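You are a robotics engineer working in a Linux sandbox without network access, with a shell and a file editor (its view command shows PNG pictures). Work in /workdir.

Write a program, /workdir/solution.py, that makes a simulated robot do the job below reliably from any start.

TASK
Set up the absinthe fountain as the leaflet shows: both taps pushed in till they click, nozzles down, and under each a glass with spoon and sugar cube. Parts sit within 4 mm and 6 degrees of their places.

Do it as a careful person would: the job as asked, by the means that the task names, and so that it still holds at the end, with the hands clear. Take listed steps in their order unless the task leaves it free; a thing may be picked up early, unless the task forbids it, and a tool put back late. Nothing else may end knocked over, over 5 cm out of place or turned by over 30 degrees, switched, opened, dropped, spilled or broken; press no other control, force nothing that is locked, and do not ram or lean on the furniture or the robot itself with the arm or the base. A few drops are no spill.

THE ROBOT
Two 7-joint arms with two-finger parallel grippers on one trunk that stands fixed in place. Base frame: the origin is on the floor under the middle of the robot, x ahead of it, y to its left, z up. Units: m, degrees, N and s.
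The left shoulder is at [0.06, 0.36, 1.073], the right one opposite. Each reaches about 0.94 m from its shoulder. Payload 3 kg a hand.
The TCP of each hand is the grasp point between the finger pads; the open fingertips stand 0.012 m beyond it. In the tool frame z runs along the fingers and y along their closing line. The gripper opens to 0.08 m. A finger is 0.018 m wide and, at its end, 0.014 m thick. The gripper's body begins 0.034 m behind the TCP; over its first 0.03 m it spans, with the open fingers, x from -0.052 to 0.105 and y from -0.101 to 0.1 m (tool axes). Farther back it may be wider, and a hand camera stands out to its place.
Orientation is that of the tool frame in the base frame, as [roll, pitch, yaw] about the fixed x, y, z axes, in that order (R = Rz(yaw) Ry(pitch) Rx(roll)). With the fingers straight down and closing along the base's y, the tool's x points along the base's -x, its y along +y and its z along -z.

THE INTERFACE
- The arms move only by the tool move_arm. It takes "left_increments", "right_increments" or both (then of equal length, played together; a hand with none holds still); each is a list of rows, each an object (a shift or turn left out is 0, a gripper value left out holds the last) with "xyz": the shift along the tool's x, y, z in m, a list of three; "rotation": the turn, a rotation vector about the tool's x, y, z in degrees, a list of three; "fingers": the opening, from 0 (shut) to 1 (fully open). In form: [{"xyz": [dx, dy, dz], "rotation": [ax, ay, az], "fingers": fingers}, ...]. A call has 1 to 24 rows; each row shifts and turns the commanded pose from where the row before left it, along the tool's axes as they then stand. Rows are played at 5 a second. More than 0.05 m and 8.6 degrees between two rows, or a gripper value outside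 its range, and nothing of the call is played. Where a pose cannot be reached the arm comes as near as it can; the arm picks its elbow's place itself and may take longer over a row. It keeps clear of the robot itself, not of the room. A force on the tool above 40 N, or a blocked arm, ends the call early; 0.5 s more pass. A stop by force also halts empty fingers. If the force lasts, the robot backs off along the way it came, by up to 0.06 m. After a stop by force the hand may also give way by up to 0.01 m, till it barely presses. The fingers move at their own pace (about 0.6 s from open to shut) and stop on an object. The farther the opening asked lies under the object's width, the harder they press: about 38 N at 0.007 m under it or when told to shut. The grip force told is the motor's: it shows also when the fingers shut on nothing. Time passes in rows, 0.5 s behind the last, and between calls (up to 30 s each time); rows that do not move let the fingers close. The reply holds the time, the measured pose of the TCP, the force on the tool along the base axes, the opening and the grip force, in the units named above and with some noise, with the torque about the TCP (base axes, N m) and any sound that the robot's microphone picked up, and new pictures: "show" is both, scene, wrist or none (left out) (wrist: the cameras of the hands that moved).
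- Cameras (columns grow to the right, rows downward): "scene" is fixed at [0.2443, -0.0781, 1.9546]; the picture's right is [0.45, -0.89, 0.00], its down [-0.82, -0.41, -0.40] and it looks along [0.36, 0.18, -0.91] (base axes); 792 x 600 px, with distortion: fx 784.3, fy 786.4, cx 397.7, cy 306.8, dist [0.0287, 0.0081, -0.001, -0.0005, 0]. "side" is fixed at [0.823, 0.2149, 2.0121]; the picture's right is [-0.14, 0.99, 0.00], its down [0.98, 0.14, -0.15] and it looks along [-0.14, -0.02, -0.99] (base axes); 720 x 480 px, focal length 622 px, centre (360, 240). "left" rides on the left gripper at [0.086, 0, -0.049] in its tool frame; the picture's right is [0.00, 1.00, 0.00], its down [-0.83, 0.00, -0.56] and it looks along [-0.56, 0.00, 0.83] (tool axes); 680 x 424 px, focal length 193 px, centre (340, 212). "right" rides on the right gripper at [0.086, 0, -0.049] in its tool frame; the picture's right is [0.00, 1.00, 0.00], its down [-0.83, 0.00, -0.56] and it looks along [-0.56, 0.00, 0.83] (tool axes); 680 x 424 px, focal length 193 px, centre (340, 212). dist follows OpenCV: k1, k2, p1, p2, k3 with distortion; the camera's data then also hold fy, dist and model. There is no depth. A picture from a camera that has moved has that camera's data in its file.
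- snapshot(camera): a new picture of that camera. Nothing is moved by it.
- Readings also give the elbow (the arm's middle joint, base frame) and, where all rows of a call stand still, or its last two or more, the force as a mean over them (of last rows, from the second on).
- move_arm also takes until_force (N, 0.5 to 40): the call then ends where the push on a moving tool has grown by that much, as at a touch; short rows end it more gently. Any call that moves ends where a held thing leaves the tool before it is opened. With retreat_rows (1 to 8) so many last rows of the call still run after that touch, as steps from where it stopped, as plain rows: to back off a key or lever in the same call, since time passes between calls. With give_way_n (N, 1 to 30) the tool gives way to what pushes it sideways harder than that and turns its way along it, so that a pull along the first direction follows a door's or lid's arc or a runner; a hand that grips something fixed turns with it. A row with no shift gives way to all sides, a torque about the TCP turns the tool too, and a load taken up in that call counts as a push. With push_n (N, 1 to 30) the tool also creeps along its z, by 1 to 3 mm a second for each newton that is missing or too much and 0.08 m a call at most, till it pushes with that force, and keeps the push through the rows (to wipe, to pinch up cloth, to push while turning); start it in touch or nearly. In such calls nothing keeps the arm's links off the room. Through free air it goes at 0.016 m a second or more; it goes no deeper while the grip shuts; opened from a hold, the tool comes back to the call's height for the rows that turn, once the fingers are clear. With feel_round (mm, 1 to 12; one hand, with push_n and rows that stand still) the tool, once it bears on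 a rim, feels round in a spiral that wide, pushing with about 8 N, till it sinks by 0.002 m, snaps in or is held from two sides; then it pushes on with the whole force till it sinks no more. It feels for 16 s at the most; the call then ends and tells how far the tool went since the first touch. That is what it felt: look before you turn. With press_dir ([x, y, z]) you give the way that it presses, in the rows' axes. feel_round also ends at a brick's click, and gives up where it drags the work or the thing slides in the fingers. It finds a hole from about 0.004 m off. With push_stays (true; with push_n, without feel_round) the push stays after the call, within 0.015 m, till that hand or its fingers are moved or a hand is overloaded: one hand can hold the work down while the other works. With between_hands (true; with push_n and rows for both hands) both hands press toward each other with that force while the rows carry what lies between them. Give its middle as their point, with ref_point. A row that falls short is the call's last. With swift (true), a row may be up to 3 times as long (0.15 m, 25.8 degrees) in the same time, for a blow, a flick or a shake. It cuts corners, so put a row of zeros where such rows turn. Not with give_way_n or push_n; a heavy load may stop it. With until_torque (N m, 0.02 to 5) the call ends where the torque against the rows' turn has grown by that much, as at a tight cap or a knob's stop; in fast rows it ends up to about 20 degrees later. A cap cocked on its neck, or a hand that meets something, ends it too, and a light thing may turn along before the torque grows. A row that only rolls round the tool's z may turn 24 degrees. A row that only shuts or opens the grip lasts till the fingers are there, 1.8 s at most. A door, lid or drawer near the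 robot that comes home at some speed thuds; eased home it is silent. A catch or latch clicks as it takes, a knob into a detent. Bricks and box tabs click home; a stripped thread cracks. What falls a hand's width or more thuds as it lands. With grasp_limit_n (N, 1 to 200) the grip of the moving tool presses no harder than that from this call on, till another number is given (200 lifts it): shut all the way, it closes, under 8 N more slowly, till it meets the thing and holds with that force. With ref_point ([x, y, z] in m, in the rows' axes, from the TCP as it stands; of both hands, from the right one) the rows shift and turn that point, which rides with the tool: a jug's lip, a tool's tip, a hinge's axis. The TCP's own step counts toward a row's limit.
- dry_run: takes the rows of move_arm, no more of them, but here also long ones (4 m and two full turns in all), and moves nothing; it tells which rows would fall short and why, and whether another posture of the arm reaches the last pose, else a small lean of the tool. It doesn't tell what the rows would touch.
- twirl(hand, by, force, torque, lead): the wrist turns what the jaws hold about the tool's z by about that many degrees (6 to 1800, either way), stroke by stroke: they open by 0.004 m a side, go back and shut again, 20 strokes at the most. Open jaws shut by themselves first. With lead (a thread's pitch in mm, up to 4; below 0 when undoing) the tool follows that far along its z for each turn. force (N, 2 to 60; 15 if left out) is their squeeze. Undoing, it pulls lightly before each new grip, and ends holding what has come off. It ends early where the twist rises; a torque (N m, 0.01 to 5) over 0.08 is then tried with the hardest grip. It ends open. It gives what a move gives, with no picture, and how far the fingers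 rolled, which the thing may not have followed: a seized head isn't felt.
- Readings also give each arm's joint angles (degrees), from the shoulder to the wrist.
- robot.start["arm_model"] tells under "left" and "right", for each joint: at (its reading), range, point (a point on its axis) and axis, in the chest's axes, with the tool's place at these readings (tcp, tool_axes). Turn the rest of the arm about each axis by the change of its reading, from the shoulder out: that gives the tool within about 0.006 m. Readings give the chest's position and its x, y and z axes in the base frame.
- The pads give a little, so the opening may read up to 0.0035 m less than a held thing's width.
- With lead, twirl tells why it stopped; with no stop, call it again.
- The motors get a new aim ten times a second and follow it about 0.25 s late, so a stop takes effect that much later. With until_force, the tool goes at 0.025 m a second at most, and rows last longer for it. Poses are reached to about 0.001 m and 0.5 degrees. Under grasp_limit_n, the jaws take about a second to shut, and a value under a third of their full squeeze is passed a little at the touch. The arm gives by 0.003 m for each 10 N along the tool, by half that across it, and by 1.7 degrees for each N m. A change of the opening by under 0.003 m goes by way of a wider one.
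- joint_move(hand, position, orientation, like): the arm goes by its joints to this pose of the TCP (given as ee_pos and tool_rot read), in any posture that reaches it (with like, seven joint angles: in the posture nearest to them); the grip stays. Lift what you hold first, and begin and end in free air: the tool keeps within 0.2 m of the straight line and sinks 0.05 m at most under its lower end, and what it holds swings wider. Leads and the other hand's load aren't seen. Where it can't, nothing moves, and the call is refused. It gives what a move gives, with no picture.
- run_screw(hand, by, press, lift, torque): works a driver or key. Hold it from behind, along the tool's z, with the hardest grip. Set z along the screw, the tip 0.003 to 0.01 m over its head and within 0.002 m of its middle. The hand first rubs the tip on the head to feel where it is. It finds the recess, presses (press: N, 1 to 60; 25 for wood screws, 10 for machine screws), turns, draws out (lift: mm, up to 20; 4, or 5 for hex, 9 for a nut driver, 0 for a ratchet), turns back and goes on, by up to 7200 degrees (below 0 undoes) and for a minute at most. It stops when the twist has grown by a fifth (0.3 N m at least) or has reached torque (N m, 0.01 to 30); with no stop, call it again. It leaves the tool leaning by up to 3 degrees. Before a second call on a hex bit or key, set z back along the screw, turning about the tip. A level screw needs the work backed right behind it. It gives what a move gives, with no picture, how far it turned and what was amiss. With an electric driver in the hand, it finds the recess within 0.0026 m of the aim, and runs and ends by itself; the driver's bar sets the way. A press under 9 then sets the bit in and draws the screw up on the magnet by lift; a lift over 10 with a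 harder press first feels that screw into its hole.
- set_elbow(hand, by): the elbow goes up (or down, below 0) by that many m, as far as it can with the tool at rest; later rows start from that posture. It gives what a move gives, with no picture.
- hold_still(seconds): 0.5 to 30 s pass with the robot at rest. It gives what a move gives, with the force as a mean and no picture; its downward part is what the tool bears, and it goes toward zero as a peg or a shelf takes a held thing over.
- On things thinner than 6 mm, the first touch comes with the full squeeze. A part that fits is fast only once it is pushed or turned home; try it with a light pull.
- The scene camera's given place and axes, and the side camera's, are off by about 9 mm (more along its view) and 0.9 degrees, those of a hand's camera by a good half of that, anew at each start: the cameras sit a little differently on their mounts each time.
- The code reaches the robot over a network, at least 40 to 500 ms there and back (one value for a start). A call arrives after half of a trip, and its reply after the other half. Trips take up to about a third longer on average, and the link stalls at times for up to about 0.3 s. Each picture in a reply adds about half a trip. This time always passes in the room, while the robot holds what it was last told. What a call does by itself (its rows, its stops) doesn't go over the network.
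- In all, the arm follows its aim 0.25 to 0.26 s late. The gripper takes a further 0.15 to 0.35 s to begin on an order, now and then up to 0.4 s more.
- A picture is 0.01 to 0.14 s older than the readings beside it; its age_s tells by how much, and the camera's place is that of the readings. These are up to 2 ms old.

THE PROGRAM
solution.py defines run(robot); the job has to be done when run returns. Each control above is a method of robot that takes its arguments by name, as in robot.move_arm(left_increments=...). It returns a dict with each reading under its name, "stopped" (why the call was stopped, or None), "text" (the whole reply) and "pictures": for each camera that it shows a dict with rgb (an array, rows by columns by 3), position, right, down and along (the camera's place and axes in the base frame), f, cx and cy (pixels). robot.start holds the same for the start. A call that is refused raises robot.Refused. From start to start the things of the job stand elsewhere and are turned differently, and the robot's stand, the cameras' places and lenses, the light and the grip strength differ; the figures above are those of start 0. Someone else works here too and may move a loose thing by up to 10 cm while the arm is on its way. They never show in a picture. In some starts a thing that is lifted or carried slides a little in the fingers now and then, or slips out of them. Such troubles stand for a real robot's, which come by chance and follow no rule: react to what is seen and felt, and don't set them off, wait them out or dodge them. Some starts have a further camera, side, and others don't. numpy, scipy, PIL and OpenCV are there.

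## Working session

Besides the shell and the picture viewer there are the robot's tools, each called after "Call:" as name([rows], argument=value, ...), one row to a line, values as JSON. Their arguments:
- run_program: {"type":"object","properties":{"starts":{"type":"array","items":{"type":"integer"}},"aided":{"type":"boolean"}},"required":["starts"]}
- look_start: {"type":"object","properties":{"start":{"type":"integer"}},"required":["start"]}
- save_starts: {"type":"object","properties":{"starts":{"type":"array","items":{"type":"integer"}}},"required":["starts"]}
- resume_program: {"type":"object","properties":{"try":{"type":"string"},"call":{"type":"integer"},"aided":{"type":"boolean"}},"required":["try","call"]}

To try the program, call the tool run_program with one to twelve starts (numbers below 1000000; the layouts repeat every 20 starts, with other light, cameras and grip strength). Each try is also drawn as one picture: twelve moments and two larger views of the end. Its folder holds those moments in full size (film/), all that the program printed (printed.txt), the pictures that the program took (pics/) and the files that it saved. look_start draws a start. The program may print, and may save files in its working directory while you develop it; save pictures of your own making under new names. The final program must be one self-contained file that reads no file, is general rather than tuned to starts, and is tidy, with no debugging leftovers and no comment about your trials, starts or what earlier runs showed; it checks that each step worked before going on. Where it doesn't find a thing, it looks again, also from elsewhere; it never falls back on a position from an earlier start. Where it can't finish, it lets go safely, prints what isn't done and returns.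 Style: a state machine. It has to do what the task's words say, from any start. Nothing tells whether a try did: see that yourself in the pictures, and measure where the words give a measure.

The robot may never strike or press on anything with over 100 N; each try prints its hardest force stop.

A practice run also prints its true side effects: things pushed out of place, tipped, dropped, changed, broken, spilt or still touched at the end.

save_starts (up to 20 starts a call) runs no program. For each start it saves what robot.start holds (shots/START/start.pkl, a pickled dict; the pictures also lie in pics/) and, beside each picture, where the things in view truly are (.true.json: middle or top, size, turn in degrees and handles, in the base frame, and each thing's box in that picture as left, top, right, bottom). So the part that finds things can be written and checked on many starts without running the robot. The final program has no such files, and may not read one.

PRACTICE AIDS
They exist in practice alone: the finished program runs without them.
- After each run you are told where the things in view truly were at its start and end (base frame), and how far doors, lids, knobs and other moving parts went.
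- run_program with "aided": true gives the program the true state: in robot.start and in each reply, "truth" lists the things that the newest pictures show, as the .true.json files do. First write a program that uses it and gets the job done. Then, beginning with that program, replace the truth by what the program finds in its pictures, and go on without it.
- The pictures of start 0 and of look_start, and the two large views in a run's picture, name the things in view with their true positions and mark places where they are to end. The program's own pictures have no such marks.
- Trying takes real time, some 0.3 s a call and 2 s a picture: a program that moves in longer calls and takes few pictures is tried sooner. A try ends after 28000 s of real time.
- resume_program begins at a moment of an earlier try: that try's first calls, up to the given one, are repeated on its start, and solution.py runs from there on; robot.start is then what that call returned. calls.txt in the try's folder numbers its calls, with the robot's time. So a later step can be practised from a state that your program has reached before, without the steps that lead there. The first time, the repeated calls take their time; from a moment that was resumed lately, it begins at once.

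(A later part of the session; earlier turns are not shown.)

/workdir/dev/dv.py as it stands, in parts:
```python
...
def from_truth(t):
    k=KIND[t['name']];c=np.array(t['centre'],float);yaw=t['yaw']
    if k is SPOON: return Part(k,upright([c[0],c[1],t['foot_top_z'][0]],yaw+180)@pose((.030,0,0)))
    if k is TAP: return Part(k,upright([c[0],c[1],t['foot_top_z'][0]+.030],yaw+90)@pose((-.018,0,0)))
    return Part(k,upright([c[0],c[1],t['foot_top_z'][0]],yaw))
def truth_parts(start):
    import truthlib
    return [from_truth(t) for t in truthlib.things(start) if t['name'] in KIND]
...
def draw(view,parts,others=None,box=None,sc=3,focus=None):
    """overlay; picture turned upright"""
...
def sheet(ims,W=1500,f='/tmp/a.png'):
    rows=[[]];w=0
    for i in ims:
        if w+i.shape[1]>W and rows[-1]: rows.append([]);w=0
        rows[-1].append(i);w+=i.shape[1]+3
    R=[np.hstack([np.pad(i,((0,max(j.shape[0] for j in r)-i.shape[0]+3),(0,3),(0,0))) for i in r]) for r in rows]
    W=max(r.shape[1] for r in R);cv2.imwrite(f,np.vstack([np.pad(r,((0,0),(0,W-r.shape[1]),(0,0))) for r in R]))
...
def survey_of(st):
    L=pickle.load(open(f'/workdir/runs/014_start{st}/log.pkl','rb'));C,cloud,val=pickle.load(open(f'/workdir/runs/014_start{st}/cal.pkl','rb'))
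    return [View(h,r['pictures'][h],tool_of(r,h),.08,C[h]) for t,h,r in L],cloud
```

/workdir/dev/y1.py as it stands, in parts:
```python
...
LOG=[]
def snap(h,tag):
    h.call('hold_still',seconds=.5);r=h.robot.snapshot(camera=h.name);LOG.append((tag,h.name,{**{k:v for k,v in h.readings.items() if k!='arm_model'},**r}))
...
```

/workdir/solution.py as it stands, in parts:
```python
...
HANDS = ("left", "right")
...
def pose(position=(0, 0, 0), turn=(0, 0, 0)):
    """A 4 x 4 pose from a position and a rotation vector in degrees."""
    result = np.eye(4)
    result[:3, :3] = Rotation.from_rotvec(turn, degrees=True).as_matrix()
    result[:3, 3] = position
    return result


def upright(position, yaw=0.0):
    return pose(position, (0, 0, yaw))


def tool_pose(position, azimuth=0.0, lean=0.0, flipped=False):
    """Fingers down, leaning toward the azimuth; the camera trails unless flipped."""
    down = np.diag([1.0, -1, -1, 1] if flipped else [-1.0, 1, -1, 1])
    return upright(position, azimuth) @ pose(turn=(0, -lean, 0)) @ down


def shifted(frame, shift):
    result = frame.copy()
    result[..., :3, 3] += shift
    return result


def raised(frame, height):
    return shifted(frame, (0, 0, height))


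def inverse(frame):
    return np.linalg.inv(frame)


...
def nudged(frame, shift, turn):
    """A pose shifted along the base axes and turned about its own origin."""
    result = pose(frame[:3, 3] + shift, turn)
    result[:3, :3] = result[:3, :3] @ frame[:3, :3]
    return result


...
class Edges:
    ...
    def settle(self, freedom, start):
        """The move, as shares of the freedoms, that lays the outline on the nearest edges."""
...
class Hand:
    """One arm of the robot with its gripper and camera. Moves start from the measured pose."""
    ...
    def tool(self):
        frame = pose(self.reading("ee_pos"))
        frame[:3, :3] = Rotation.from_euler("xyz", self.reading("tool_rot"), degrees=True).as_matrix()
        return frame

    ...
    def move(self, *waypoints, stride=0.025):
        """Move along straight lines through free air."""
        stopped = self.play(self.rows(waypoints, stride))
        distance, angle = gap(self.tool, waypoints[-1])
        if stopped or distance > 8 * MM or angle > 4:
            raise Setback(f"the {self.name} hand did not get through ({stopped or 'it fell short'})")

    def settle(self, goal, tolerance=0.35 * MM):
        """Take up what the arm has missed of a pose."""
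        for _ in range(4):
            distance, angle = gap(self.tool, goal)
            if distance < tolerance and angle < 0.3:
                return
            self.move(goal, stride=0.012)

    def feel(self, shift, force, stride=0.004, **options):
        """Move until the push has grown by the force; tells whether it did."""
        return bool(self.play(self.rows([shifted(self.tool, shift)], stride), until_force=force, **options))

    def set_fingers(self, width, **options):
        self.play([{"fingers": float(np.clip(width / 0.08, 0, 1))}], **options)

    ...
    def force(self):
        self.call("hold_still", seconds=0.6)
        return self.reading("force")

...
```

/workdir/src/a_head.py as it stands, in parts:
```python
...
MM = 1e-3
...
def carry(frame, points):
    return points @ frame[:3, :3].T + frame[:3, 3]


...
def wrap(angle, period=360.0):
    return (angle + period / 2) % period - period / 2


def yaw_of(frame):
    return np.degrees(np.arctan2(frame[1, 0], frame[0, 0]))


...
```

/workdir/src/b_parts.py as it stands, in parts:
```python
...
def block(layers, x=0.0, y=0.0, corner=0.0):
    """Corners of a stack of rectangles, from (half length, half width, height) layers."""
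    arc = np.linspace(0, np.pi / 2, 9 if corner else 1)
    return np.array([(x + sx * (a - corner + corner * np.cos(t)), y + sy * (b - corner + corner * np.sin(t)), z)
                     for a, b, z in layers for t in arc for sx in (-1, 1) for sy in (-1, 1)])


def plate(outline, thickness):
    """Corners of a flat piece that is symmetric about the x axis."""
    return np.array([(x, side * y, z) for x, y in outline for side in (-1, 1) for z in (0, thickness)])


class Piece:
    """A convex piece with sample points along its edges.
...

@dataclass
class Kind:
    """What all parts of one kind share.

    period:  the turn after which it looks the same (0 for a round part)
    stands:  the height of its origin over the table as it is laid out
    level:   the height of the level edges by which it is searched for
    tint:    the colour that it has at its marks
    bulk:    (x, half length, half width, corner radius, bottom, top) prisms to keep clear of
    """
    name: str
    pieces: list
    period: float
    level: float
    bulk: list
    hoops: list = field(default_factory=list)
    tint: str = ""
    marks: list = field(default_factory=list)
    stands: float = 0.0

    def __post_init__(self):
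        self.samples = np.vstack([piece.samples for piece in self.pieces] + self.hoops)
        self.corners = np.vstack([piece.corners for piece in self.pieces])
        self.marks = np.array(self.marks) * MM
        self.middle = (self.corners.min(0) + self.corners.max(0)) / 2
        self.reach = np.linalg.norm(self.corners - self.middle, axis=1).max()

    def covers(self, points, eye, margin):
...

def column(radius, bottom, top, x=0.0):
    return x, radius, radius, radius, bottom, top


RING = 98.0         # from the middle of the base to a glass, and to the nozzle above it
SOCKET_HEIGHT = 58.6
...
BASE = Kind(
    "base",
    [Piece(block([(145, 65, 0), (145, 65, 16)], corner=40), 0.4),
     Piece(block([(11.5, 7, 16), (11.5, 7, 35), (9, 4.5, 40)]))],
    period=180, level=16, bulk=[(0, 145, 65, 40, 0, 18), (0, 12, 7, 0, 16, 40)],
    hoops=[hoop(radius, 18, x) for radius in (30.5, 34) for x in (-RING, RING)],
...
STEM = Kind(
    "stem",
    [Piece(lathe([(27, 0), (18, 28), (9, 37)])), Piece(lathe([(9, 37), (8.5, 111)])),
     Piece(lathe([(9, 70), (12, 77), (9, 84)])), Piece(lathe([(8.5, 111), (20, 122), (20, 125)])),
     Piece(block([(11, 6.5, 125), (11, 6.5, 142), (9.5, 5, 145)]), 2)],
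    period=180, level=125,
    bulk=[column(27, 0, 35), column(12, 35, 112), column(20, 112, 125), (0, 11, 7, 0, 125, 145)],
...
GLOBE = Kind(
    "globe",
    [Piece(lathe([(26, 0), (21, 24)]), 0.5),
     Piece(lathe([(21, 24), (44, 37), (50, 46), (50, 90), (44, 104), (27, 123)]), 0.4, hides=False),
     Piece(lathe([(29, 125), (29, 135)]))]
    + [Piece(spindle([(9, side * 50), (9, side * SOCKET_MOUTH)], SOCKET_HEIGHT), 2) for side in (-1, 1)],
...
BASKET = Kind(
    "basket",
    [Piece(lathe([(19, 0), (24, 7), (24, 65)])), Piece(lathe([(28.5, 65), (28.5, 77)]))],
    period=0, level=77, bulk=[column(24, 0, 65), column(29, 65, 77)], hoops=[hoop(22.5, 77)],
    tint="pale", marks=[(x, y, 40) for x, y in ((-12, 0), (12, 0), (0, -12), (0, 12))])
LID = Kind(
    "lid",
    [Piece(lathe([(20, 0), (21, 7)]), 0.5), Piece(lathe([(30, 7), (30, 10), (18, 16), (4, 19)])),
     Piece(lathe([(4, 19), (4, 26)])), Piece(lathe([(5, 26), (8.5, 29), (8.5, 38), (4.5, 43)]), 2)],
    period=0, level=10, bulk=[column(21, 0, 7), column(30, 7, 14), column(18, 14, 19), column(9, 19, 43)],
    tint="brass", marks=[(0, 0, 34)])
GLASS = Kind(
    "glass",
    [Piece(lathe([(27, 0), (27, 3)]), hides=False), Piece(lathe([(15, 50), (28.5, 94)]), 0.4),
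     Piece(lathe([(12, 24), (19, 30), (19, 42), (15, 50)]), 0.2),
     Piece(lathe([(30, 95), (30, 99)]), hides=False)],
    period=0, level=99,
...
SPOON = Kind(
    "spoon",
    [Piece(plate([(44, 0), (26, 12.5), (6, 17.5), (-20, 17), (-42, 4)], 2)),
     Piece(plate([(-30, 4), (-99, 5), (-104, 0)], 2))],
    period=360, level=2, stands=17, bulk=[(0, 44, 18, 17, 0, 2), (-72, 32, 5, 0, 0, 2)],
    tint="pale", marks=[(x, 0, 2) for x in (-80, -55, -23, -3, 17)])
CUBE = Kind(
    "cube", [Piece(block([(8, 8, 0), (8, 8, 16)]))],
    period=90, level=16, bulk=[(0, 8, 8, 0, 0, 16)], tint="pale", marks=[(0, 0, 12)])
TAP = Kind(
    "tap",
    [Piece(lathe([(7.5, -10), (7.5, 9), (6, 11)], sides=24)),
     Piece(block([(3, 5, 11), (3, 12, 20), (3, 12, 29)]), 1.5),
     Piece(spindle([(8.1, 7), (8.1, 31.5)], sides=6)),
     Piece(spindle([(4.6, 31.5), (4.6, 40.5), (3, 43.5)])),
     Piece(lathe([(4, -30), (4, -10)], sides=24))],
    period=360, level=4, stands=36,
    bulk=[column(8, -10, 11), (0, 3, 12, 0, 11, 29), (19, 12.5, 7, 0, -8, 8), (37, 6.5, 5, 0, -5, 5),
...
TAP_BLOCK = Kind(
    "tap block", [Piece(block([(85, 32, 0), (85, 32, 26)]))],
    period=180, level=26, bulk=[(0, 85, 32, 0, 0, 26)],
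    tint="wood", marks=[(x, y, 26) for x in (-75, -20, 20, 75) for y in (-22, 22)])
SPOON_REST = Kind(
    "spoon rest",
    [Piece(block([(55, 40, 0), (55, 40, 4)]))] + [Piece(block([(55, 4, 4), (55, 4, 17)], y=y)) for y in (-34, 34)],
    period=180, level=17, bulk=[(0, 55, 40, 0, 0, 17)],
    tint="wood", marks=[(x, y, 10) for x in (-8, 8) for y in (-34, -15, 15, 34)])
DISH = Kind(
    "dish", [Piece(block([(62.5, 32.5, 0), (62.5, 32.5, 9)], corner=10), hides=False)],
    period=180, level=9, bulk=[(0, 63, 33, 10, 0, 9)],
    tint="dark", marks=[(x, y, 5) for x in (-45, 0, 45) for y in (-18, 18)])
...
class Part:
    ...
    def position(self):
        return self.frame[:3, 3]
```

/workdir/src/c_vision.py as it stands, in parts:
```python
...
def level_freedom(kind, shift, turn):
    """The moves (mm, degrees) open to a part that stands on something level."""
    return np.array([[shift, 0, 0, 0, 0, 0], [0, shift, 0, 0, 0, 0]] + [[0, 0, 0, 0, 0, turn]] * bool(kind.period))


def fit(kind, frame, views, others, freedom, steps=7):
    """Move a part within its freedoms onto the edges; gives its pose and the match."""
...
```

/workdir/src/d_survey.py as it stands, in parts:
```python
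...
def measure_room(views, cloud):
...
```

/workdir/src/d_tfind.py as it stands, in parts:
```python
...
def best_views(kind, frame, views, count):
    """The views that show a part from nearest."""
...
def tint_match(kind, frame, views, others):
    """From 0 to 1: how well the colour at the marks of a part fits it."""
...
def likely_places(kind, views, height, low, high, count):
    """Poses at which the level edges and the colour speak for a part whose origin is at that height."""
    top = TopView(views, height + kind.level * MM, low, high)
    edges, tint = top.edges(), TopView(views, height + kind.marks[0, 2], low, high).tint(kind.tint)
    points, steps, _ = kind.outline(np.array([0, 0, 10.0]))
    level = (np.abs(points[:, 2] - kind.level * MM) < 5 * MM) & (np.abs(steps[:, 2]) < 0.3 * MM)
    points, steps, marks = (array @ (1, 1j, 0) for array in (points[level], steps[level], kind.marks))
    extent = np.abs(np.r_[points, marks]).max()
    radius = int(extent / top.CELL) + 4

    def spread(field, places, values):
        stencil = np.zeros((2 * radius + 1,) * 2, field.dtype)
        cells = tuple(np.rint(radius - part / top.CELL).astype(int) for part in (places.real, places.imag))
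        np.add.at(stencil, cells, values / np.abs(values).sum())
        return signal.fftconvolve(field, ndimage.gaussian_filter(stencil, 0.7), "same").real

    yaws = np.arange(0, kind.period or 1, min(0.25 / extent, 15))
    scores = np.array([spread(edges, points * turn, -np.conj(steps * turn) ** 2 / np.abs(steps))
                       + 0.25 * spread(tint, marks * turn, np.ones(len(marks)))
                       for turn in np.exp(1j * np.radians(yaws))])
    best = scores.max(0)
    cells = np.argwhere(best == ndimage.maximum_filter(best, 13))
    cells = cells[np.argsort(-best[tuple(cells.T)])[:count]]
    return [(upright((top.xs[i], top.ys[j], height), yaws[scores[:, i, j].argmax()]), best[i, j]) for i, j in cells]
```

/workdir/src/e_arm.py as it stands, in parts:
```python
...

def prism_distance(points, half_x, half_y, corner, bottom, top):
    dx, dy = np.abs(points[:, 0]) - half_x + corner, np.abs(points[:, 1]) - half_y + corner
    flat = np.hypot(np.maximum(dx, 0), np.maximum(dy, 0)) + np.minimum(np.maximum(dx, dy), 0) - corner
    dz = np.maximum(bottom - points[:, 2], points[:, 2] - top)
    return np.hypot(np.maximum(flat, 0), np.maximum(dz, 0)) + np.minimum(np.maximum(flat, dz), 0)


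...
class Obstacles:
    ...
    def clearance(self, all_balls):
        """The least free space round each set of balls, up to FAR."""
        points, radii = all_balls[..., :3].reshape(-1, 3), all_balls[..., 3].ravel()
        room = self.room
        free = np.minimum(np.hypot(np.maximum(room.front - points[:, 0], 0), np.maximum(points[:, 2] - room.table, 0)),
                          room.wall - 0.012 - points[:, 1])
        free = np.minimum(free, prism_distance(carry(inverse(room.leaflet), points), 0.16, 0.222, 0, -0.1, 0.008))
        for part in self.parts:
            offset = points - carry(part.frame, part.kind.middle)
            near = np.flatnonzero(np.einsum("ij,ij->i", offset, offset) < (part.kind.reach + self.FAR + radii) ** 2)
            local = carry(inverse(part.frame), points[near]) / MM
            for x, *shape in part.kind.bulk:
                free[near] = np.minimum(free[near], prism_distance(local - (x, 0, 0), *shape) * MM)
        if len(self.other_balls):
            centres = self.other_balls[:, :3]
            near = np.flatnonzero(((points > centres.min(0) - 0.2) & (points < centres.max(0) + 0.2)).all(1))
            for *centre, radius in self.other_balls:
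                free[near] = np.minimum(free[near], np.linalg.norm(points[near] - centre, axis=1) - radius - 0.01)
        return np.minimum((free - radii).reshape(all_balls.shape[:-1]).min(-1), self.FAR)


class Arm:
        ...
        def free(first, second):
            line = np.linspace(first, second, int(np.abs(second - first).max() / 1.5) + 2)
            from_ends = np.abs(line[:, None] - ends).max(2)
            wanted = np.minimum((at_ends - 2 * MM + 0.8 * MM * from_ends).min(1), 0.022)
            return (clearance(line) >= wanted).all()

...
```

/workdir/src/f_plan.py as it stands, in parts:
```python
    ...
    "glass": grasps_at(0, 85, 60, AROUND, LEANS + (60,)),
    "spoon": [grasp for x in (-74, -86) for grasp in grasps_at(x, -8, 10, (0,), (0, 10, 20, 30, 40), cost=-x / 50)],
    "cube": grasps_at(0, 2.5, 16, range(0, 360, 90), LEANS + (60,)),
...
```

Call:
run_program(starts=[6], aided=true)

```text
start 6: the program ran to its end; ended at 50 s after 35 calls; force stops 0; side effects: none; picture: runs/018_start6/film.png
truly, at the start (base frame, m): fountain base middle [0.816, 0.085, 0.76], turned 84.0 degrees; fountain stem middle [0.587, 0.43, 0.812], turned 14.0 degrees; fountain globe middle [0.763, 0.372, 0.807], turned -78.0 degrees; ice basket middle [0.59, 0.243, 0.778], turned 14.0 degrees; fountain lid middle [0.816, 0.528, 0.761], turned 23.0 degrees; absinthe glass middle [0.876, -0.339, 0.789], turned -25.0 degrees; absinthe spoon middle [0.644, -0.06, 0.758], turned -173.0 degrees; sugar cube middle [0.878, -0.114, 0.748], turned -12.0 degrees; absinthe glass middle [0.793, -0.206, 0.789], turned -8.0 degrees; absinthe spoon middle [0.652, -0.126, 0.758], turned -173.0 degrees; sugar cube middle [0.67, 0.074, 0.748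], turned 78.0 degrees; fountain tap middle [0.578, 0.137, 0.776], turned -82.0 degrees; fountain tap middle [0.592, 0.038, 0.776], turned -82.0 degrees; sugar dish middle [0.66, -0.285, 0.744], turned 0.0 degrees; spoon rest middle [0.659, -0.091, 0.748], turned -83.0 degrees; tap block middle [0.585, 0.087, 0.753], turned -82.0 degrees
truly, at the end (base frame, m): fountain base middle [0.791, 0.154, 0.76], turned 82.0 degrees; fountain stem middle [0.587, 0.43, 0.812], turned 14.0 degrees; fountain globe middle [0.763, 0.372, 0.807], turned -78.0 degrees; ice basket middle [0.59, 0.243, 0.778], turned 14.0 degrees; fountain lid middle [0.816, 0.528, 0.761], turned 23.0 degrees; absinthe glass middle [0.876, -0.339, 0.789], turned -25.0 degrees; absinthe spoon middle [0.644, -0.06, 0.758], turned -173.0 degrees; sugar cube middle [0.878, -0.114, 0.748], turned -12.0 degrees; absinthe glass middle [0.793, -0.206, 0.789], turned -8.0 degrees; absinthe spoon middle [0.652, -0.126, 0.758], turned -173.0 degrees; sugar cube middle [0.67, 0.074, 0.748], turned 78.0 degrees; fountain tap middle [0.578, 0.137, 0.776], turned -82.0 degrees; fountain tap middle [0.592, 0.038, 0.776], turned -82.0 degrees; tap block middle [0.585, 0.087, 0.753], turned -82.0 degrees; spoon rest middle [0.659, -0.091, 0.748], turned -83.0 degrees; leaflet middle [1.028, 0.106, 0.873], turned -86.0 degrees
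[ 15.   61.8   9.6  55.1 -11.8  58.1 -70.7]
[ 0.4  0.3 -0.6]
0.0001 [0.4 1.  0. ] [([0.791, 0.154, 0.76], 82.0, 0)]
0.0001 [ 0.2  0.5 -0.3] [([0.791, 0.154, 0.76], 82.0, 0)]
[-0.5 -0.1 -0.4] [([0.791, 0.154, 0.76], 82.0, 0)]
[ 31.1  57.4 -17.5  60.9  18.3  69.6 103.1] [0.1 0.6 0.2] [([0.791, 0.154, 0.76], 82.0, 0)]
False [-1.7  1.6  5.1]
[([0.791, 0.154, 0.76], 82.0, 0)]
```

```bash
cd /workdir; cat > dev/y3.py <<'E'
def run(robot):
  try:
    R=dict(robot.start);H={h:Hand(robot,h,R) for h in HANDS};h=H['left']
    H['right'].move(tool_pose((.40,-.42,1.08)))
    h.move(tool_pose((.6,.25,1.05),-30,10));h.set_fingers(.03)
    for i in range(3):
        c,y,_=truth0(robot)[0];print(c,y,h.tool[:3,3])
        B=upright((c[0],c[1],.74),y)
        G=nudged(B@pose((0,0,.036))@tool_pose((0,0,0),180,0),np.zeros(3),(0,-6,0))
        h.move(raised(G,(.15,.08,.03)[i]))
    print(h.joints)
    h.move(G,stride=.01);h.settle(G);print(h.force());snap(h,'b');h.set_fingers(0);print(h.width,h.force(),truth0(robot))
    h.move(raised(G,.02),stride=.004);print(h.width,h.force(),truth0(robot));snap(h,'b')
    held=inverse(B)@G
    A=upright((.76,.085,.83),84)
    h.move(shifted(G,(-.01,0,.09)),A@held,stride=.015);print(h.force(),truth0(robot))
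    h.move(upright((.76,.085,.83),174)@held,upright((.765,.085,.83),270)@held,stride=.012);print(h.joints,h.force(),truth0(robot));snap(h,'b')
    h.move(upright((.765,.085,.752),270)@held,stride=.012);print(h.feel(np.array([0,0,-.02]),12,stride=.002),h.force())
    h.set_fingers(.03);h.move(raised(h.tool,.08));print(truth0(robot))
  finally: pickle.dump(LOG,open('log.pkl','wb'))
def truth0(robot): return [(t['centre'],t['yaw'],t['tilt']) for t in robot.snapshot(camera='left')['truth'] if t['name']=='fountain base']
E
cat src/*.py dev/y1.py dev/y3.py > solution.py
```

```text
(no output)
```

Call:
run_program(starts=[6], aided=true)

```text
start 6: the program ran to its end; ended at 51 s after 40 calls; force stops 0; side effects: none; picture: runs/019_start6/film.png
truly, at the start (base frame, m): fountain base middle [0.816, 0.085, 0.76], turned 84.0 degrees; fountain stem middle [0.587, 0.43, 0.812], turned 14.0 degrees; fountain globe middle [0.763, 0.372, 0.807], turned -78.0 degrees; ice basket middle [0.59, 0.243, 0.778], turned 14.0 degrees; fountain lid middle [0.816, 0.528, 0.761], turned 23.0 degrees; absinthe glass middle [0.876, -0.339, 0.789], turned -25.0 degrees; absinthe spoon middle [0.644, -0.06, 0.758], turned -173.0 degrees; sugar cube middle [0.878, -0.114, 0.748], turned -12.0 degrees; absinthe glass middle [0.793, -0.206, 0.789], turned -8.0 degrees; absinthe spoon middle [0.652, -0.126, 0.758], turned -173.0 degrees; sugar cube middle [0.67, 0.074, 0.748], turned 78.0 degrees; fountain tap middle [0.578, 0.137, 0.776], turned -82.0 degrees; fountain tap middle [0.592, 0.038, 0.776], turned -82.0 degrees; sugar dish middle [0.66, -0.285, 0.744], turned 0.0 degrees; spoon rest middle [0.659, -0.091, 0.748], turned -83.0 degrees; tap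 block middle [0.585, 0.087, 0.753], turned -82.0 degrees
truly, at the end (base frame, m): fountain base middle [0.762, 0.085, 0.76], turned -90.0 degrees; fountain stem middle [0.587, 0.43, 0.812], turned 14.0 degrees; fountain globe middle [0.763, 0.372, 0.807], turned -78.0 degrees; ice basket middle [0.59, 0.243, 0.778], turned 14.0 degrees; fountain lid middle [0.816, 0.528, 0.761], turned 23.0 degrees; absinthe glass middle [0.876, -0.339, 0.789], turned -25.0 degrees; absinthe spoon middle [0.644, -0.06, 0.758], turned -173.0 degrees; sugar cube middle [0.878, -0.114, 0.748], turned -12.0 degrees; absinthe glass middle [0.793, -0.206, 0.789], turned -8.0 degrees; absinthe spoon middle [0.652, -0.126, 0.758], turned -173.0 degrees; sugar cube middle [0.67, 0.074, 0.748], turned 78.0 degrees; fountain tap middle [0.578, 0.137, 0.776], turned -82.0 degrees; fountain tap middle [0.592, 0.038, 0.776], turned -82.0 degrees; tap block middle [0.585, 0.087, 0.753], turned -82.0 degrees; spoon rest middle [0.659, -0.091, 0.748], turned -83.0 degrees; leaflet middle [1.028, 0.106, 0.873], turned -86.0 degrees
[0.816, 0.085, 0.76] 84.0 [0.6  0.25 1.05]
[0.816, 0.085, 0.76] 84.0 [0.82 0.09 0.93]
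[0.816, 0.085, 0.76] 84.0 [0.82 0.09 0.86]
[ 15.8  66.7   8.7  53.8 -12.6  54.5 -70.2]
[-0.6  0.4  0.3]
0.015 [ 2.3 -1.2 -0.5] [([0.816, 0.085, 0.76], 84.0, 0)]
0.014 [ -0.1   0.8 -15.5] [([0.819, 0.083, 0.779], 84.0, 6)]
[  0.2  -0.6 -14.4] [([0.761, 0.084, 0.848], 84.0, 6)]
[ 30.9  57.6 -17.4  60.3  18.4  70.1 103.5] [  0.6  -0.1 -15.2] [([0.763, 0.086, 0.849], -90.0, 6)]
True [  0.7   0.  -11.7]
[([0.762, 0.085, 0.76], -90.0, 0)]
```

```bash
cd /workdir; head -12 runs/018_start6/calls.txt; ls runs/018_start6/film; python3 -c "
exec(open('dev/dv.py').read())
fs=sorted(glob.glob('runs/018_start6/film/*'))
sheet([cv2.resize(cv2.imread(f),None,fx=.6,fy=.6) for f in fs[:6]],1500)
"
```

```text
1 2.6 s move_arm
2 4.5 s move_arm
3 8.0 s move_arm
4 9.5 s move_arm
5 11.9 s move_arm
6 12.7 s move_arm
7 13.6 s move_arm
8 14.4 s move_arm
9 15.2 s move_arm
10 16.4 s hold_still
11 17.6 s hold_still
12 17.7 s snapshot
00_0s.png
01_8s.png
02_8s.png
03_14s.png
04_19s.png
05_25s.png
06_25s.png
07_34s.png
08_40s.png
09_46s.png
10_46s.png
11_50s.png
```

View /tmp/a.png

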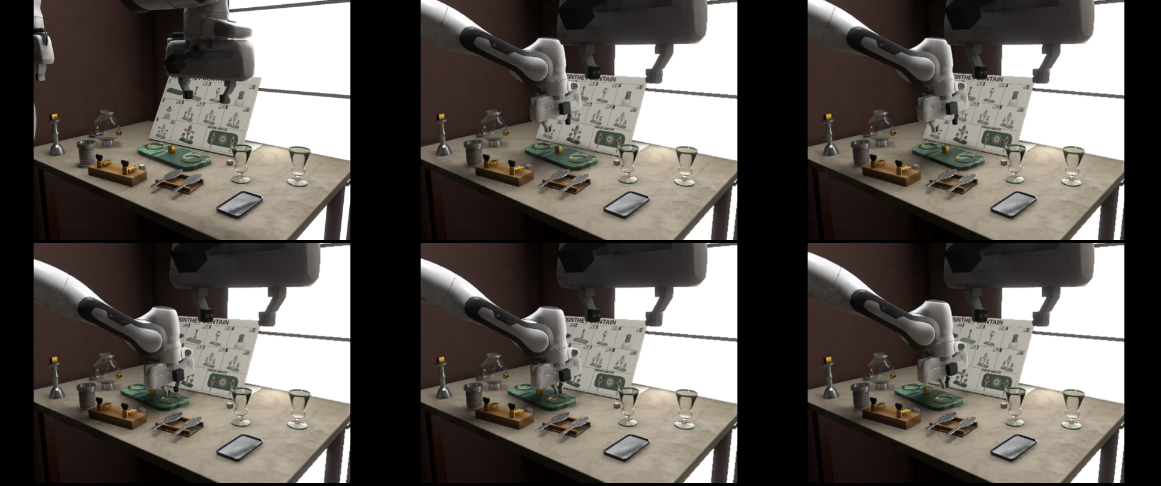

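```bash
cd /workdir; python3 - <<'E'
import re
s=open('src/b_parts.py').read()
s=s.replace('''RING = 98.0 ''','''RING = 97.0 ''')
s=s.replace('''def plate(outline, thickness):''','''def slab(half_length, half_width, height, corners):
    """Corners of a slab whose two ends are rounded by different radii."""
    layers = [(half_length, half_width, 0), (half_length, half_width, height)]
    first, second = (block(layers, corner=corner) for corner in corners)
    return np.vstack([first[first[:, 0] < 0], second[second[:, 0] > 0]])


def plate(outline, thickness):''')
s=s.replace('''    [Piece(block([(145, 65, 0), (145, 65, 16)], corner=40), 0.4),
     Piece(block([(11.5, 7, 16), (11.5, 7, 35), (9, 4.5, 40)]))],
    period=180, level=16, bulk=[(0, 145, 65, 40, 0, 18), (0, 12, 7, 0, 16, 40)],''','''    [Piece(slab(145, 65, 16, (32, 50)), 0.4), Piece(block([(11.5, 7, 16), (11.5, 7, 35), (9, 4.5, 40)]))],
    period=360, level=16, bulk=[(0, 145, 65, 32, 0, 18), (0, 12, 7, 0, 16, 40)],''')
s=s.replace('''    [Piece(plate([(44, 0), (26, 12.5), (6, 17.5), (-20, 17), (-42, 4)], 2)),
     Piece(plate([(-30, 4), (-99, 5), (-104, 0)], 2))],
    period=360, level=2, stands=17, bulk=[(0, 44, 18, 17, 0, 2), (-72, 32, 5, 0, 0, 2)],
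    tint="pale", marks=[(x, 0, 2) for x in (-80, -55, -23, -3, 17)])''','''    [Piece(plate([(46, 0), (28, 12.5), (8, 17.5), (-18, 17), (-40, 4)], 2)),
     Piece(plate([(-28, 4), (-97, 5), (-102, 0)], 2))],
    period=360, level=2, stands=17, bulk=[(2, 44, 18, 17, 0, 2), (-70, 32, 5, 0, 0, 2)],
    tint="pale", marks=[(x, 0, 2) for x in (-78, -53, -21, -1, 19)])''')
open('src/b_parts.py','w').write(s)
for f in ('dev/dv.py','dev/y1.py'):
    s=open(f).read().replace('pose((.030,0,0))','pose((.028,0,0))');open(f,'w').write(s)
s=open('src/f_plan.py').read().replace('for x in (-74, -86)','for x in (-72, -84)');open('src/f_plan.py','w').write(s)
E
cat > /tmp/t1.py <<'E'
exec(open('/workdir/dev/dv.py').read())
ims=[]
for st in (26,21,22):
    V,cloud=survey_of(st);P=truth_parts(st%20);b=[p for p in P if p.kind is BASE][0];O=[p for p in P if p is not b]
    for flip in (0,180):
        f,m=fit(BASE,b.frame@upright((0,0,0),flip),best_views(BASE,b.frame,V,6),O,level_freedom(BASE,3,2))
        print(st,flip,m,(f[:3,3]-b.position)*1e3,wrap(yaw_of(f)-yaw_of(b.frame),180))
        if flip==0: ims+=[draw(v,[Part(BASE,f)],O,sc=-500) for v in best_views(BASE,b.frame,V,3)]
sheet(ims,1530)
E
python3 /tmp/t1.py
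```

```text
26 0 0.38246303240682866 [1.06 0.05 0.  ] -0.23840898337778071
26 180 0.3495047088169911 [ 1.03 -0.04  0.  ] -0.2360465685041504
21 0 0.36143056190139616 [ 0.58 -0.14  0.  ] 0.4957293183729661
21 180 0.3312564470135371 [ 0.59 -0.11  0.  ] 0.4720308987751878
22 0 0.31802070895904105 [0.4  0.26 0.  ] -0.20411235687602414
22 180 0.28823301550226993 [0.36 0.31 0.  ] -0.20017750263923517
```

View /tmp/a.png

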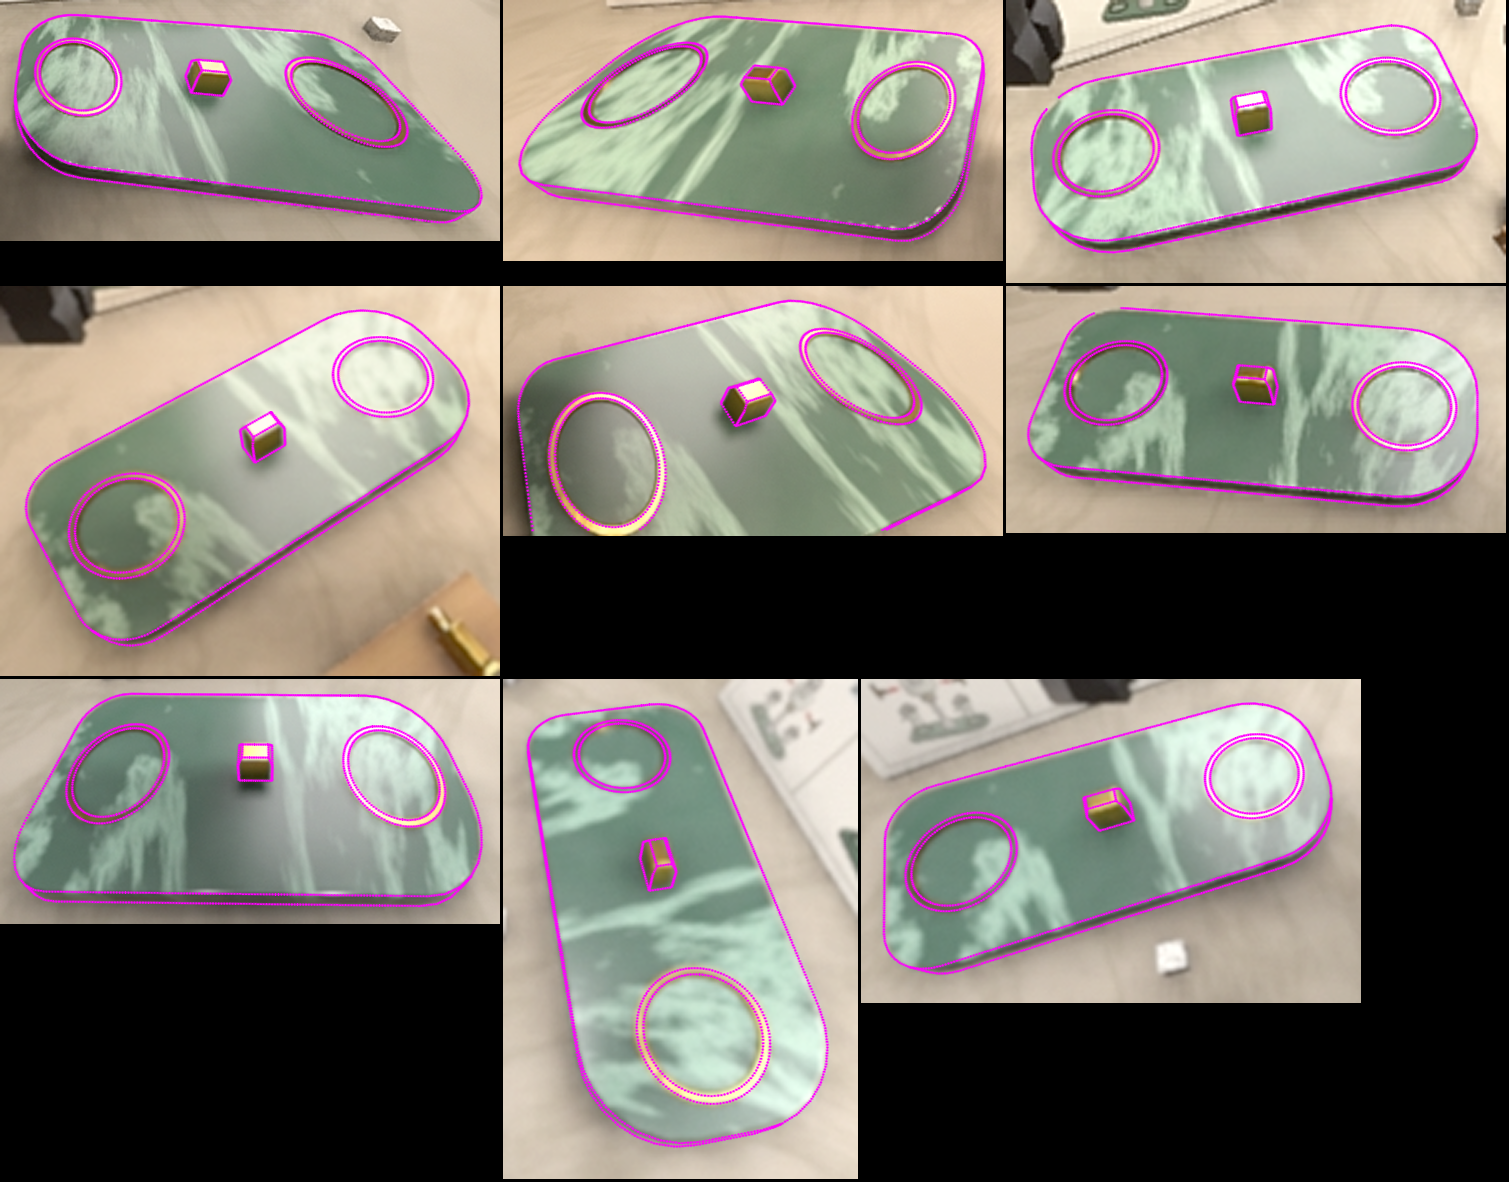

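```bash
cd /workdir; python3 - <<'E'
s=open('src/b_parts.py').read()
s=s.replace('''    stands:  the height of its origin over the table as it is laid out
''','''    guises:  into how many turns that are hard to tell apart the period divides
    stands:  the heights over the table at which its origin may be found
''')
s=s.replace('''    stands: float = 0.0
''','''    stands: tuple = (0,)
    guises: int = 1
''')
s=s.replace('period=360, level=16, bulk=[(0, 145','period=360, guises=2, level=16, bulk=[(0, 145')
s=s.replace('period=180, level=125,','period=180, guises=9, level=125,')
s=s.replace('stands=17,','stands=(17, 0),').replace('stands=36,','stands=(36,),')
s=s.replace('period=90, level=16, bulk','period=90, level=16, stands=(0, 4), bulk')
open('src/b_parts.py','w').write(s)
s=open('src/d_tfind.py').read()
s=s.replace("yaws = np.arange(0, kind.period or 1, min(0.25 / extent, 15))","yaws = np.arange(0, kind.period / kind.guises or 1, min(0.25 / extent, 15))")
s=s.replace("return [(upright((top.xs[i], top.ys[j], height), yaws[scores[:, i, j].argmax()]), best[i, j]) for i, j in cells]",
"return [upright((top.xs[i], top.ys[j], height), yaws[scores[:, i, j].argmax()]) for i, j in cells]")
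s+='''

def overlaps(part, others):
    """Whether a part would lie inside one of the others."""
    points = carry(part.frame, part.kind.samples[::7, :3])
    return any((other.distance(points) < -2.5 * MM).mean() > 0.04 for other in others)


def candidates(kind, views, others, table, low, high, count):
    """Parts of a kind that the views may show between two corners, each with a score; the best first."""
    found = []
    for stand in kind.stands:
        for frame in likely_places(kind, views, table + stand * MM, low, high, count):
            if overlaps(Part(kind, frame), others):
                continue
            near = best_views(kind, frame, views, 5)
            frame, match = fit(kind, frame, near, others, level_freedom(kind, 4, min(0.3 / kind.reach, 12)))
            found.append((match + 0.1 * tint_match(kind, frame, near, others), Part(kind, frame)))
    return sorted(found, key=lambda item: -item[0])


def true_turn(part, views, others):
    """The pose of a part in the guise that fits the views best."""
    kind, near = part.kind, best_views(part.kind, part.frame, views, 6)
    fits = [fit(kind, part.frame @ upright((0, 0, 0), turn), near, others, level_freedom(kind, 2, min(0.3 / kind.reach, 12)))
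            for turn in np.arange(kind.guises) * kind.period / kind.guises]
    return max(fits, key=lambda item: item[1])[0]
'''
open('src/d_tfind.py','w').write(s)
s=open('src/b_parts.py').read()
s=s.replace('''        return self.frame[:3, 3]
''','''        return self.frame[:3, 3]

    def distance(self, points):
        """How far points are outside its bulk."""
        local = carry(inverse(self.frame), points) / MM
        return np.min([prism_distance(local - (x, 0, 0), *shape) for x, *shape in self.kind.bulk], axis=0) * MM
''')
e=open('src/e_arm.py').read()
i=e.index('def prism_distance');j=e.index('@dataclass\nclass Room')
pd=e[i:j];e=e[:i]+e[j:]
e=e.replace('''            local = carry(inverse(part.frame), points[near]) / MM
            for x, *shape in part.kind.bulk:
                free[near] = np.minimum(free[near], prism_distance(local - (x, 0, 0), *shape) * MM)
''','''            if len(near):
                free[near] = np.minimum(free[near], part.distance(points[near]))
''')
open('src/e_arm.py','w').write(e)
s=s.replace('def column(radius',pd+'def column(radius')
open('src/b_parts.py','w').write(s)
E
cat > dev/findtest.py <<'E'
import time
exec(open('/workdir/dev/dv.py').read())
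INV=[(BASE,1),(TAP_BLOCK,1),(DISH,1),(GLOBE,1),(STEM,1),(BASKET,1),(GLASS,2),(TAP,2),(SPOON,2),(SPOON_REST,1),(LID,1),(CUBE,2)]
for st in map(int,sys.argv[1:]):
    V,cloud=survey_of(st);room=measure_room(V,cloud);T=truth_parts(st%20);P=[];out=[];t0=time.time()
    for k,n in INV:
        t=time.time()
        C=candidates(k,V,P,room.table,(room.front-.02,room.right),(room.back+.02,room.wall),3+2*n);got=0;txt=''
        for sc,p in C:
            if overlaps(p,P) or any(o.kind is k and np.linalg.norm(o.position-p.position)<.02 for o in P): continue
            if got==n: txt+=' |%.2f'%sc;break
            p.frame=true_turn(p,V,P);P.append(p);got+=1
            tt=[q for q in T if q.kind is k]
            if not tt: txt+=' %.2f(?)'%sc;continue
            q=min(tt,key=lambda q:np.linalg.norm(q.position-p.position));d=(p.position-q.position)*1e3;a=wrap(yaw_of(p.frame)-yaw_of(q.frame),k.period) if k.period else 0
            txt+=' %.2f(%.1f,%.1f,%.1f;%.0f)'%(sc,*d,a)+('!!!' if np.abs(d).max()>3 or abs(a)>5 else '')
        out.append(k.name[-5:]+txt)
    print(st,'t%.0f'%(time.time()-t0),'; '.join(out),flush=True)
E
export OMP_NUM_THREADS=1; (python3 dev/findtest.py 21 22 24 25 26 > /tmp/f1 &  python3 dev/findtest.py 28 31 33 35 36 > /tmp/f2; wait); cat /tmp/f1 /tmp/f2
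```

```text
21 t34 base 0.42(0.6,-0.1,-0.2;0) |0.19; block 0.45(?) |0.17; dish 0.41(-0.0,-0.3,-0.2;0); globe 0.36(0.5,-0.3,-0.2;-1) |0.10; stem 0.37(0.7,0.1,-0.2;-3) |0.06; asket 0.39(1.3,0.3,-0.2;0) |0.15; glass 0.44(-0.1,-0.7,-0.2;0) 0.42(-0.2,0.2,-0.2;0) |0.14; tap 0.10(312.1,103.0,-0.2;72)!!! 0.09(342.9,-51.8,-0.2;80)!!!; spoon 0.67(0.2,-0.0,-0.2;0) 0.61(0.5,-0.2,-0.2;0) |0.24;  rest; lid 0.51(0.9,0.8,-0.2;0); cube 0.57(0.9,-0.7,-0.2;1) 0.53(0.4,-0.6,-0.2;-1) |0.18
22 t34 base 0.38(0.5,0.2,-0.6;-0) |0.19; block 0.44(-0.4,0.4,-0.6;-0) |0.28; dish 0.37(-0.5,0.2,-0.6;0); globe 0.39(0.1,0.8,-0.6;0) |0.09; stem 0.40(-0.7,-0.2,-0.6;0) |0.05; asket 0.32(-0.6,0.9,-0.6;0) |0.07; glass 0.44(-0.9,-0.5,-0.6;0) 0.40(-0.1,0.5,-0.6;0) |0.15; tap 0.08(118.9,-34.5,-0.6;88)!!! 0.05(24.6,-326.3,-0.6;-1)!!!; spoon 0.62(0.6,0.3,-0.6;0) 0.60(-0.2,0.3,-0.6;0) |0.21;  rest 0.39(0.7,-0.3,-0.6;0); lid 0.44(-0.2,0.7,-0.6;0); cube 0.54(0.1,0.5,-0.6;-1) 0.51(-0.0,0.5,-0.6;-4) |0.20
24 t33 base 0.45(0.4,-0.1,-0.5;-0) |0.23; block 0.51(0.4,-0.5,-0.5;-0) |0.33; dish 0.39(-0.6,-0.1,-0.5;0); globe 0.39(-0.6,-0.0,-0.5;0) |0.08; stem 0.39(0.1,-0.6,-0.5;0) |0.07; asket 0.39(-0.2,-1.4,-0.5;0) |0.10; glass 0.38(-1.6,0.2,-0.5;0) 0.37(-0.1,1.3,-0.5;0) |0.14; tap 0.10(302.5,173.9,-0.5;-87)!!! 0.09(301.6,8.6,-0.5;86)!!!; spoon 0.70(-0.1,0.4,-0.5;1) 0.63(0.2,-0.0,-0.5;0) |0.26;  rest 0.18(-24.2,-7.0,-0.5;89)!!!; lid 0.53(-0.5,0.1,-0.5;0); cube 0.62(-0.0,-0.2,-0.5;-0) 0.51(0.5,0.4,-0.5;-2) |0.32
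25 t32 base 0.44(0.8,0.4,0.4;-0) |0.21; block 0.55(0.4,-0.2,0.4;-0) |0.35; dish 0.43(0.5,-0.1,0.4;0); globe 0.38(-0.2,0.4,0.4;1) |0.12; stem 0.45(0.2,0.1,0.4;-0) |0.06; asket 0.39(0.3,0.5,0.4;0) |0.14; glass 0.47(-1.4,0.3,0.4;0) 0.46(-0.8,-0.1,0.4;0) |0.14; tap 0.10(315.0,161.7,0.4;-104)!!! 0.09(301.0,126.0,0.4;-111)!!!; spoon 0.71(1.0,-0.4,0.4;0) 0.70(0.9,-0.6,0.4;0) |0.25;  rest 0.42(0.8,-0.2,0.4;-0); lid 0.52(0.2,0.6,0.4;0); cube 0.62(0.1,-0.4,0.4;-1) 0.59(0.7,0.8,0.4;1) |0.33
26 t32 base 0.47(1.0,0.0,0.1;-0) |0.19; block 0.48(0.0,0.4,0.1;-0) |0.31; dish 0.41(0.2,0.5,0.1;0); globe 0.37(-0.6,-0.0,0.1;0) |0.12; stem 0.50(0.3,0.2,0.1;-1) |0.06; asket 0.43(-0.6,0.2,0.1;0) |0.13; glass 0.41(-0.1,0.7,0.1;0) 0.41(-0.8,1.5,0.1;0) |0.16; tap 0.10(369.3,-86.4,0.1;99)!!! 0.09(344.9,19.6,0.1;-95)!!!; spoon 0.59(0.5,0.9,0.1;0) 0.57(0.3,0.3,0.1;0) |0.26;  rest 0.17(-24.4,-7.4,0.1;86)!!!; lid 0.51(0.3,0.8,0.1;0); cube 0.58(0.1,-0.1,0.1;-0) 0.51(0.6,0.3,0.1;-1) |0.23
28 t33 base 0.44(0.6,-0.6,0.6;-0) |0.20; block 0.50(-0.2,-0.4,0.6;0) |0.31; dish 0.41(-0.0,-0.1,0.6;0); globe 0.38(0.3,-0.6,0.6;-0) |0.11; stem 0.52(-0.3,0.4,0.6;1) |0.06; asket 0.37(-0.0,0.2,0.6;0) |0.15; glass 0.46(-0.7,0.3,0.6;0) 0.44(-1.8,0.4,0.6;0) |0.15; tap 0.12(375.3,-127.9,0.6;99)!!! 0.10(333.3,-71.2,0.6;95)!!!; spoon 0.69(0.3,-0.5,0.6;-0) 0.64(0.2,-0.6,0.6;-0) |0.24;  rest; lid 0.55(0.5,0.0,0.6;0); cube 0.56(-0.2,0.1,0.6;0) 0.55(-0.4,0.2,0.6;1) |0.21
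31 t35 base 0.43(0.8,0.3,0.9;0) |0.21; block 0.51(0.7,0.0,0.9;0) |0.33; dish 0.39(-0.2,-0.4,0.9;0); globe 0.38(-0.9,-0.1,0.9;-1) |0.08; stem 0.49(0.0,0.2,0.9;-3) |0.07; asket 0.35(-0.1,-0.6,0.9;0) |0.14; glass 0.41(-0.2,0.7,0.9;0) 0.39(-0.3,-0.7,0.9;0) |0.14; tap 0.10(306.9,-92.3,0.9;-86)!!! 0.09(331.4,-234.8,0.9;-82)!!!; spoon 0.64(0.2,-0.2,0.9;0) 0.58(0.6,0.0,0.9;0) |0.21;  rest 0.37(0.9,0.0,0.9;0); lid 0.55(0.2,0.1,0.9;0); cube 0.55(0.5,-0.5,0.9;0) 0.52(0.5,-0.4,0.9;1)
33 t34 base 0.44(-0.2,-0.1,-0.1;0) |0.21; block 0.49(0.7,0.6,-0.1;-0) |0.18; dish 0.39(-0.6,-0.3,-0.1;0); globe 0.36(0.7,0.4,-0.1;-0) |0.09; stem 0.39(0.0,0.4,-0.1;0) |0.05; asket 0.46(0.2,0.2,-0.1;0) |0.13; glass 0.43(-1.1,-0.5,-0.1;0) 0.42(-0.0,-0.4,-0.1;0) |0.13; tap 0.10(365.7,89.5,-0.1;-99)!!!; spoon 0.62(0.4,0.4,-0.1;0) 0.61(0.4,-0.2,-0.1;0) |0.27;  rest 0.17(-25.2,4.2,-0.1;-89)!!!; lid 0.38(0.8,0.9,-0.1;0); cube 0.53(0.8,-0.7,-0.1;-1) 0.51(0.2,0.3,-0.1;1) |0.27
35 t33 base 0.42(0.1,0.3,0.5;-0) |0.22; block 0.47(-0.3,-0.5,0.5;0) |0.32; dish 0.35(-0.3,-0.1,0.5;0); globe 0.37(0.0,-0.4,0.5;0) |0.12; stem 0.49(0.4,-0.4,0.5;-3) |0.07; asket 0.36(0.0,-0.1,0.5;0) |0.10; glass 0.42(-1.0,-0.1,0.5;0) 0.38(-0.8,-0.7,0.5;0) |0.15; tap 0.08(297.3,-27.2,0.5;-108)!!! 0.04(41.8,-373.7,0.5;155)!!!; spoon 0.64(1.1,0.5,0.5;-0) 0.59(0.5,-0.1,0.5;-0) |0.26;  rest; lid 0.35(0.1,0.3,0.5;0); cube 0.53(0.6,-0.0,0.5;1) 0.50(-0.3,0.3,0.5;0)
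36 t32 base 0.44(0.2,0.1,0.1;0) |0.22; block 0.48(0.6,0.5,0.1;-0) |0.34; dish 0.42(-0.1,-0.1,0.1;0); globe 0.32(-0.0,-0.5,0.1;8)!!! |0.13; stem 0.37(0.5,-0.8,0.1;-0) |0.07; asket 0.43(0.1,-0.5,0.1;0) |0.12; glass 0.42(-1.0,0.2,0.1;0) 0.37(-1.6,-0.0,0.1;0) |0.15; tap 0.11(337.5,-43.4,0.1;78)!!! 0.10(305.3,112.1,0.1;72)!!!; spoon 0.64(-0.2,0.0,0.1;-0) 0.61(-0.2,-0.5,0.1;-0) |0.26;  rest 0.33(0.7,0.1,0.1;-0); lid 0.51(-0.1,0.7,0.1;0); cube 0.55(0.6,-0.6,0.1;0) 0.51(0.6,0.4,0.1;-1)
```

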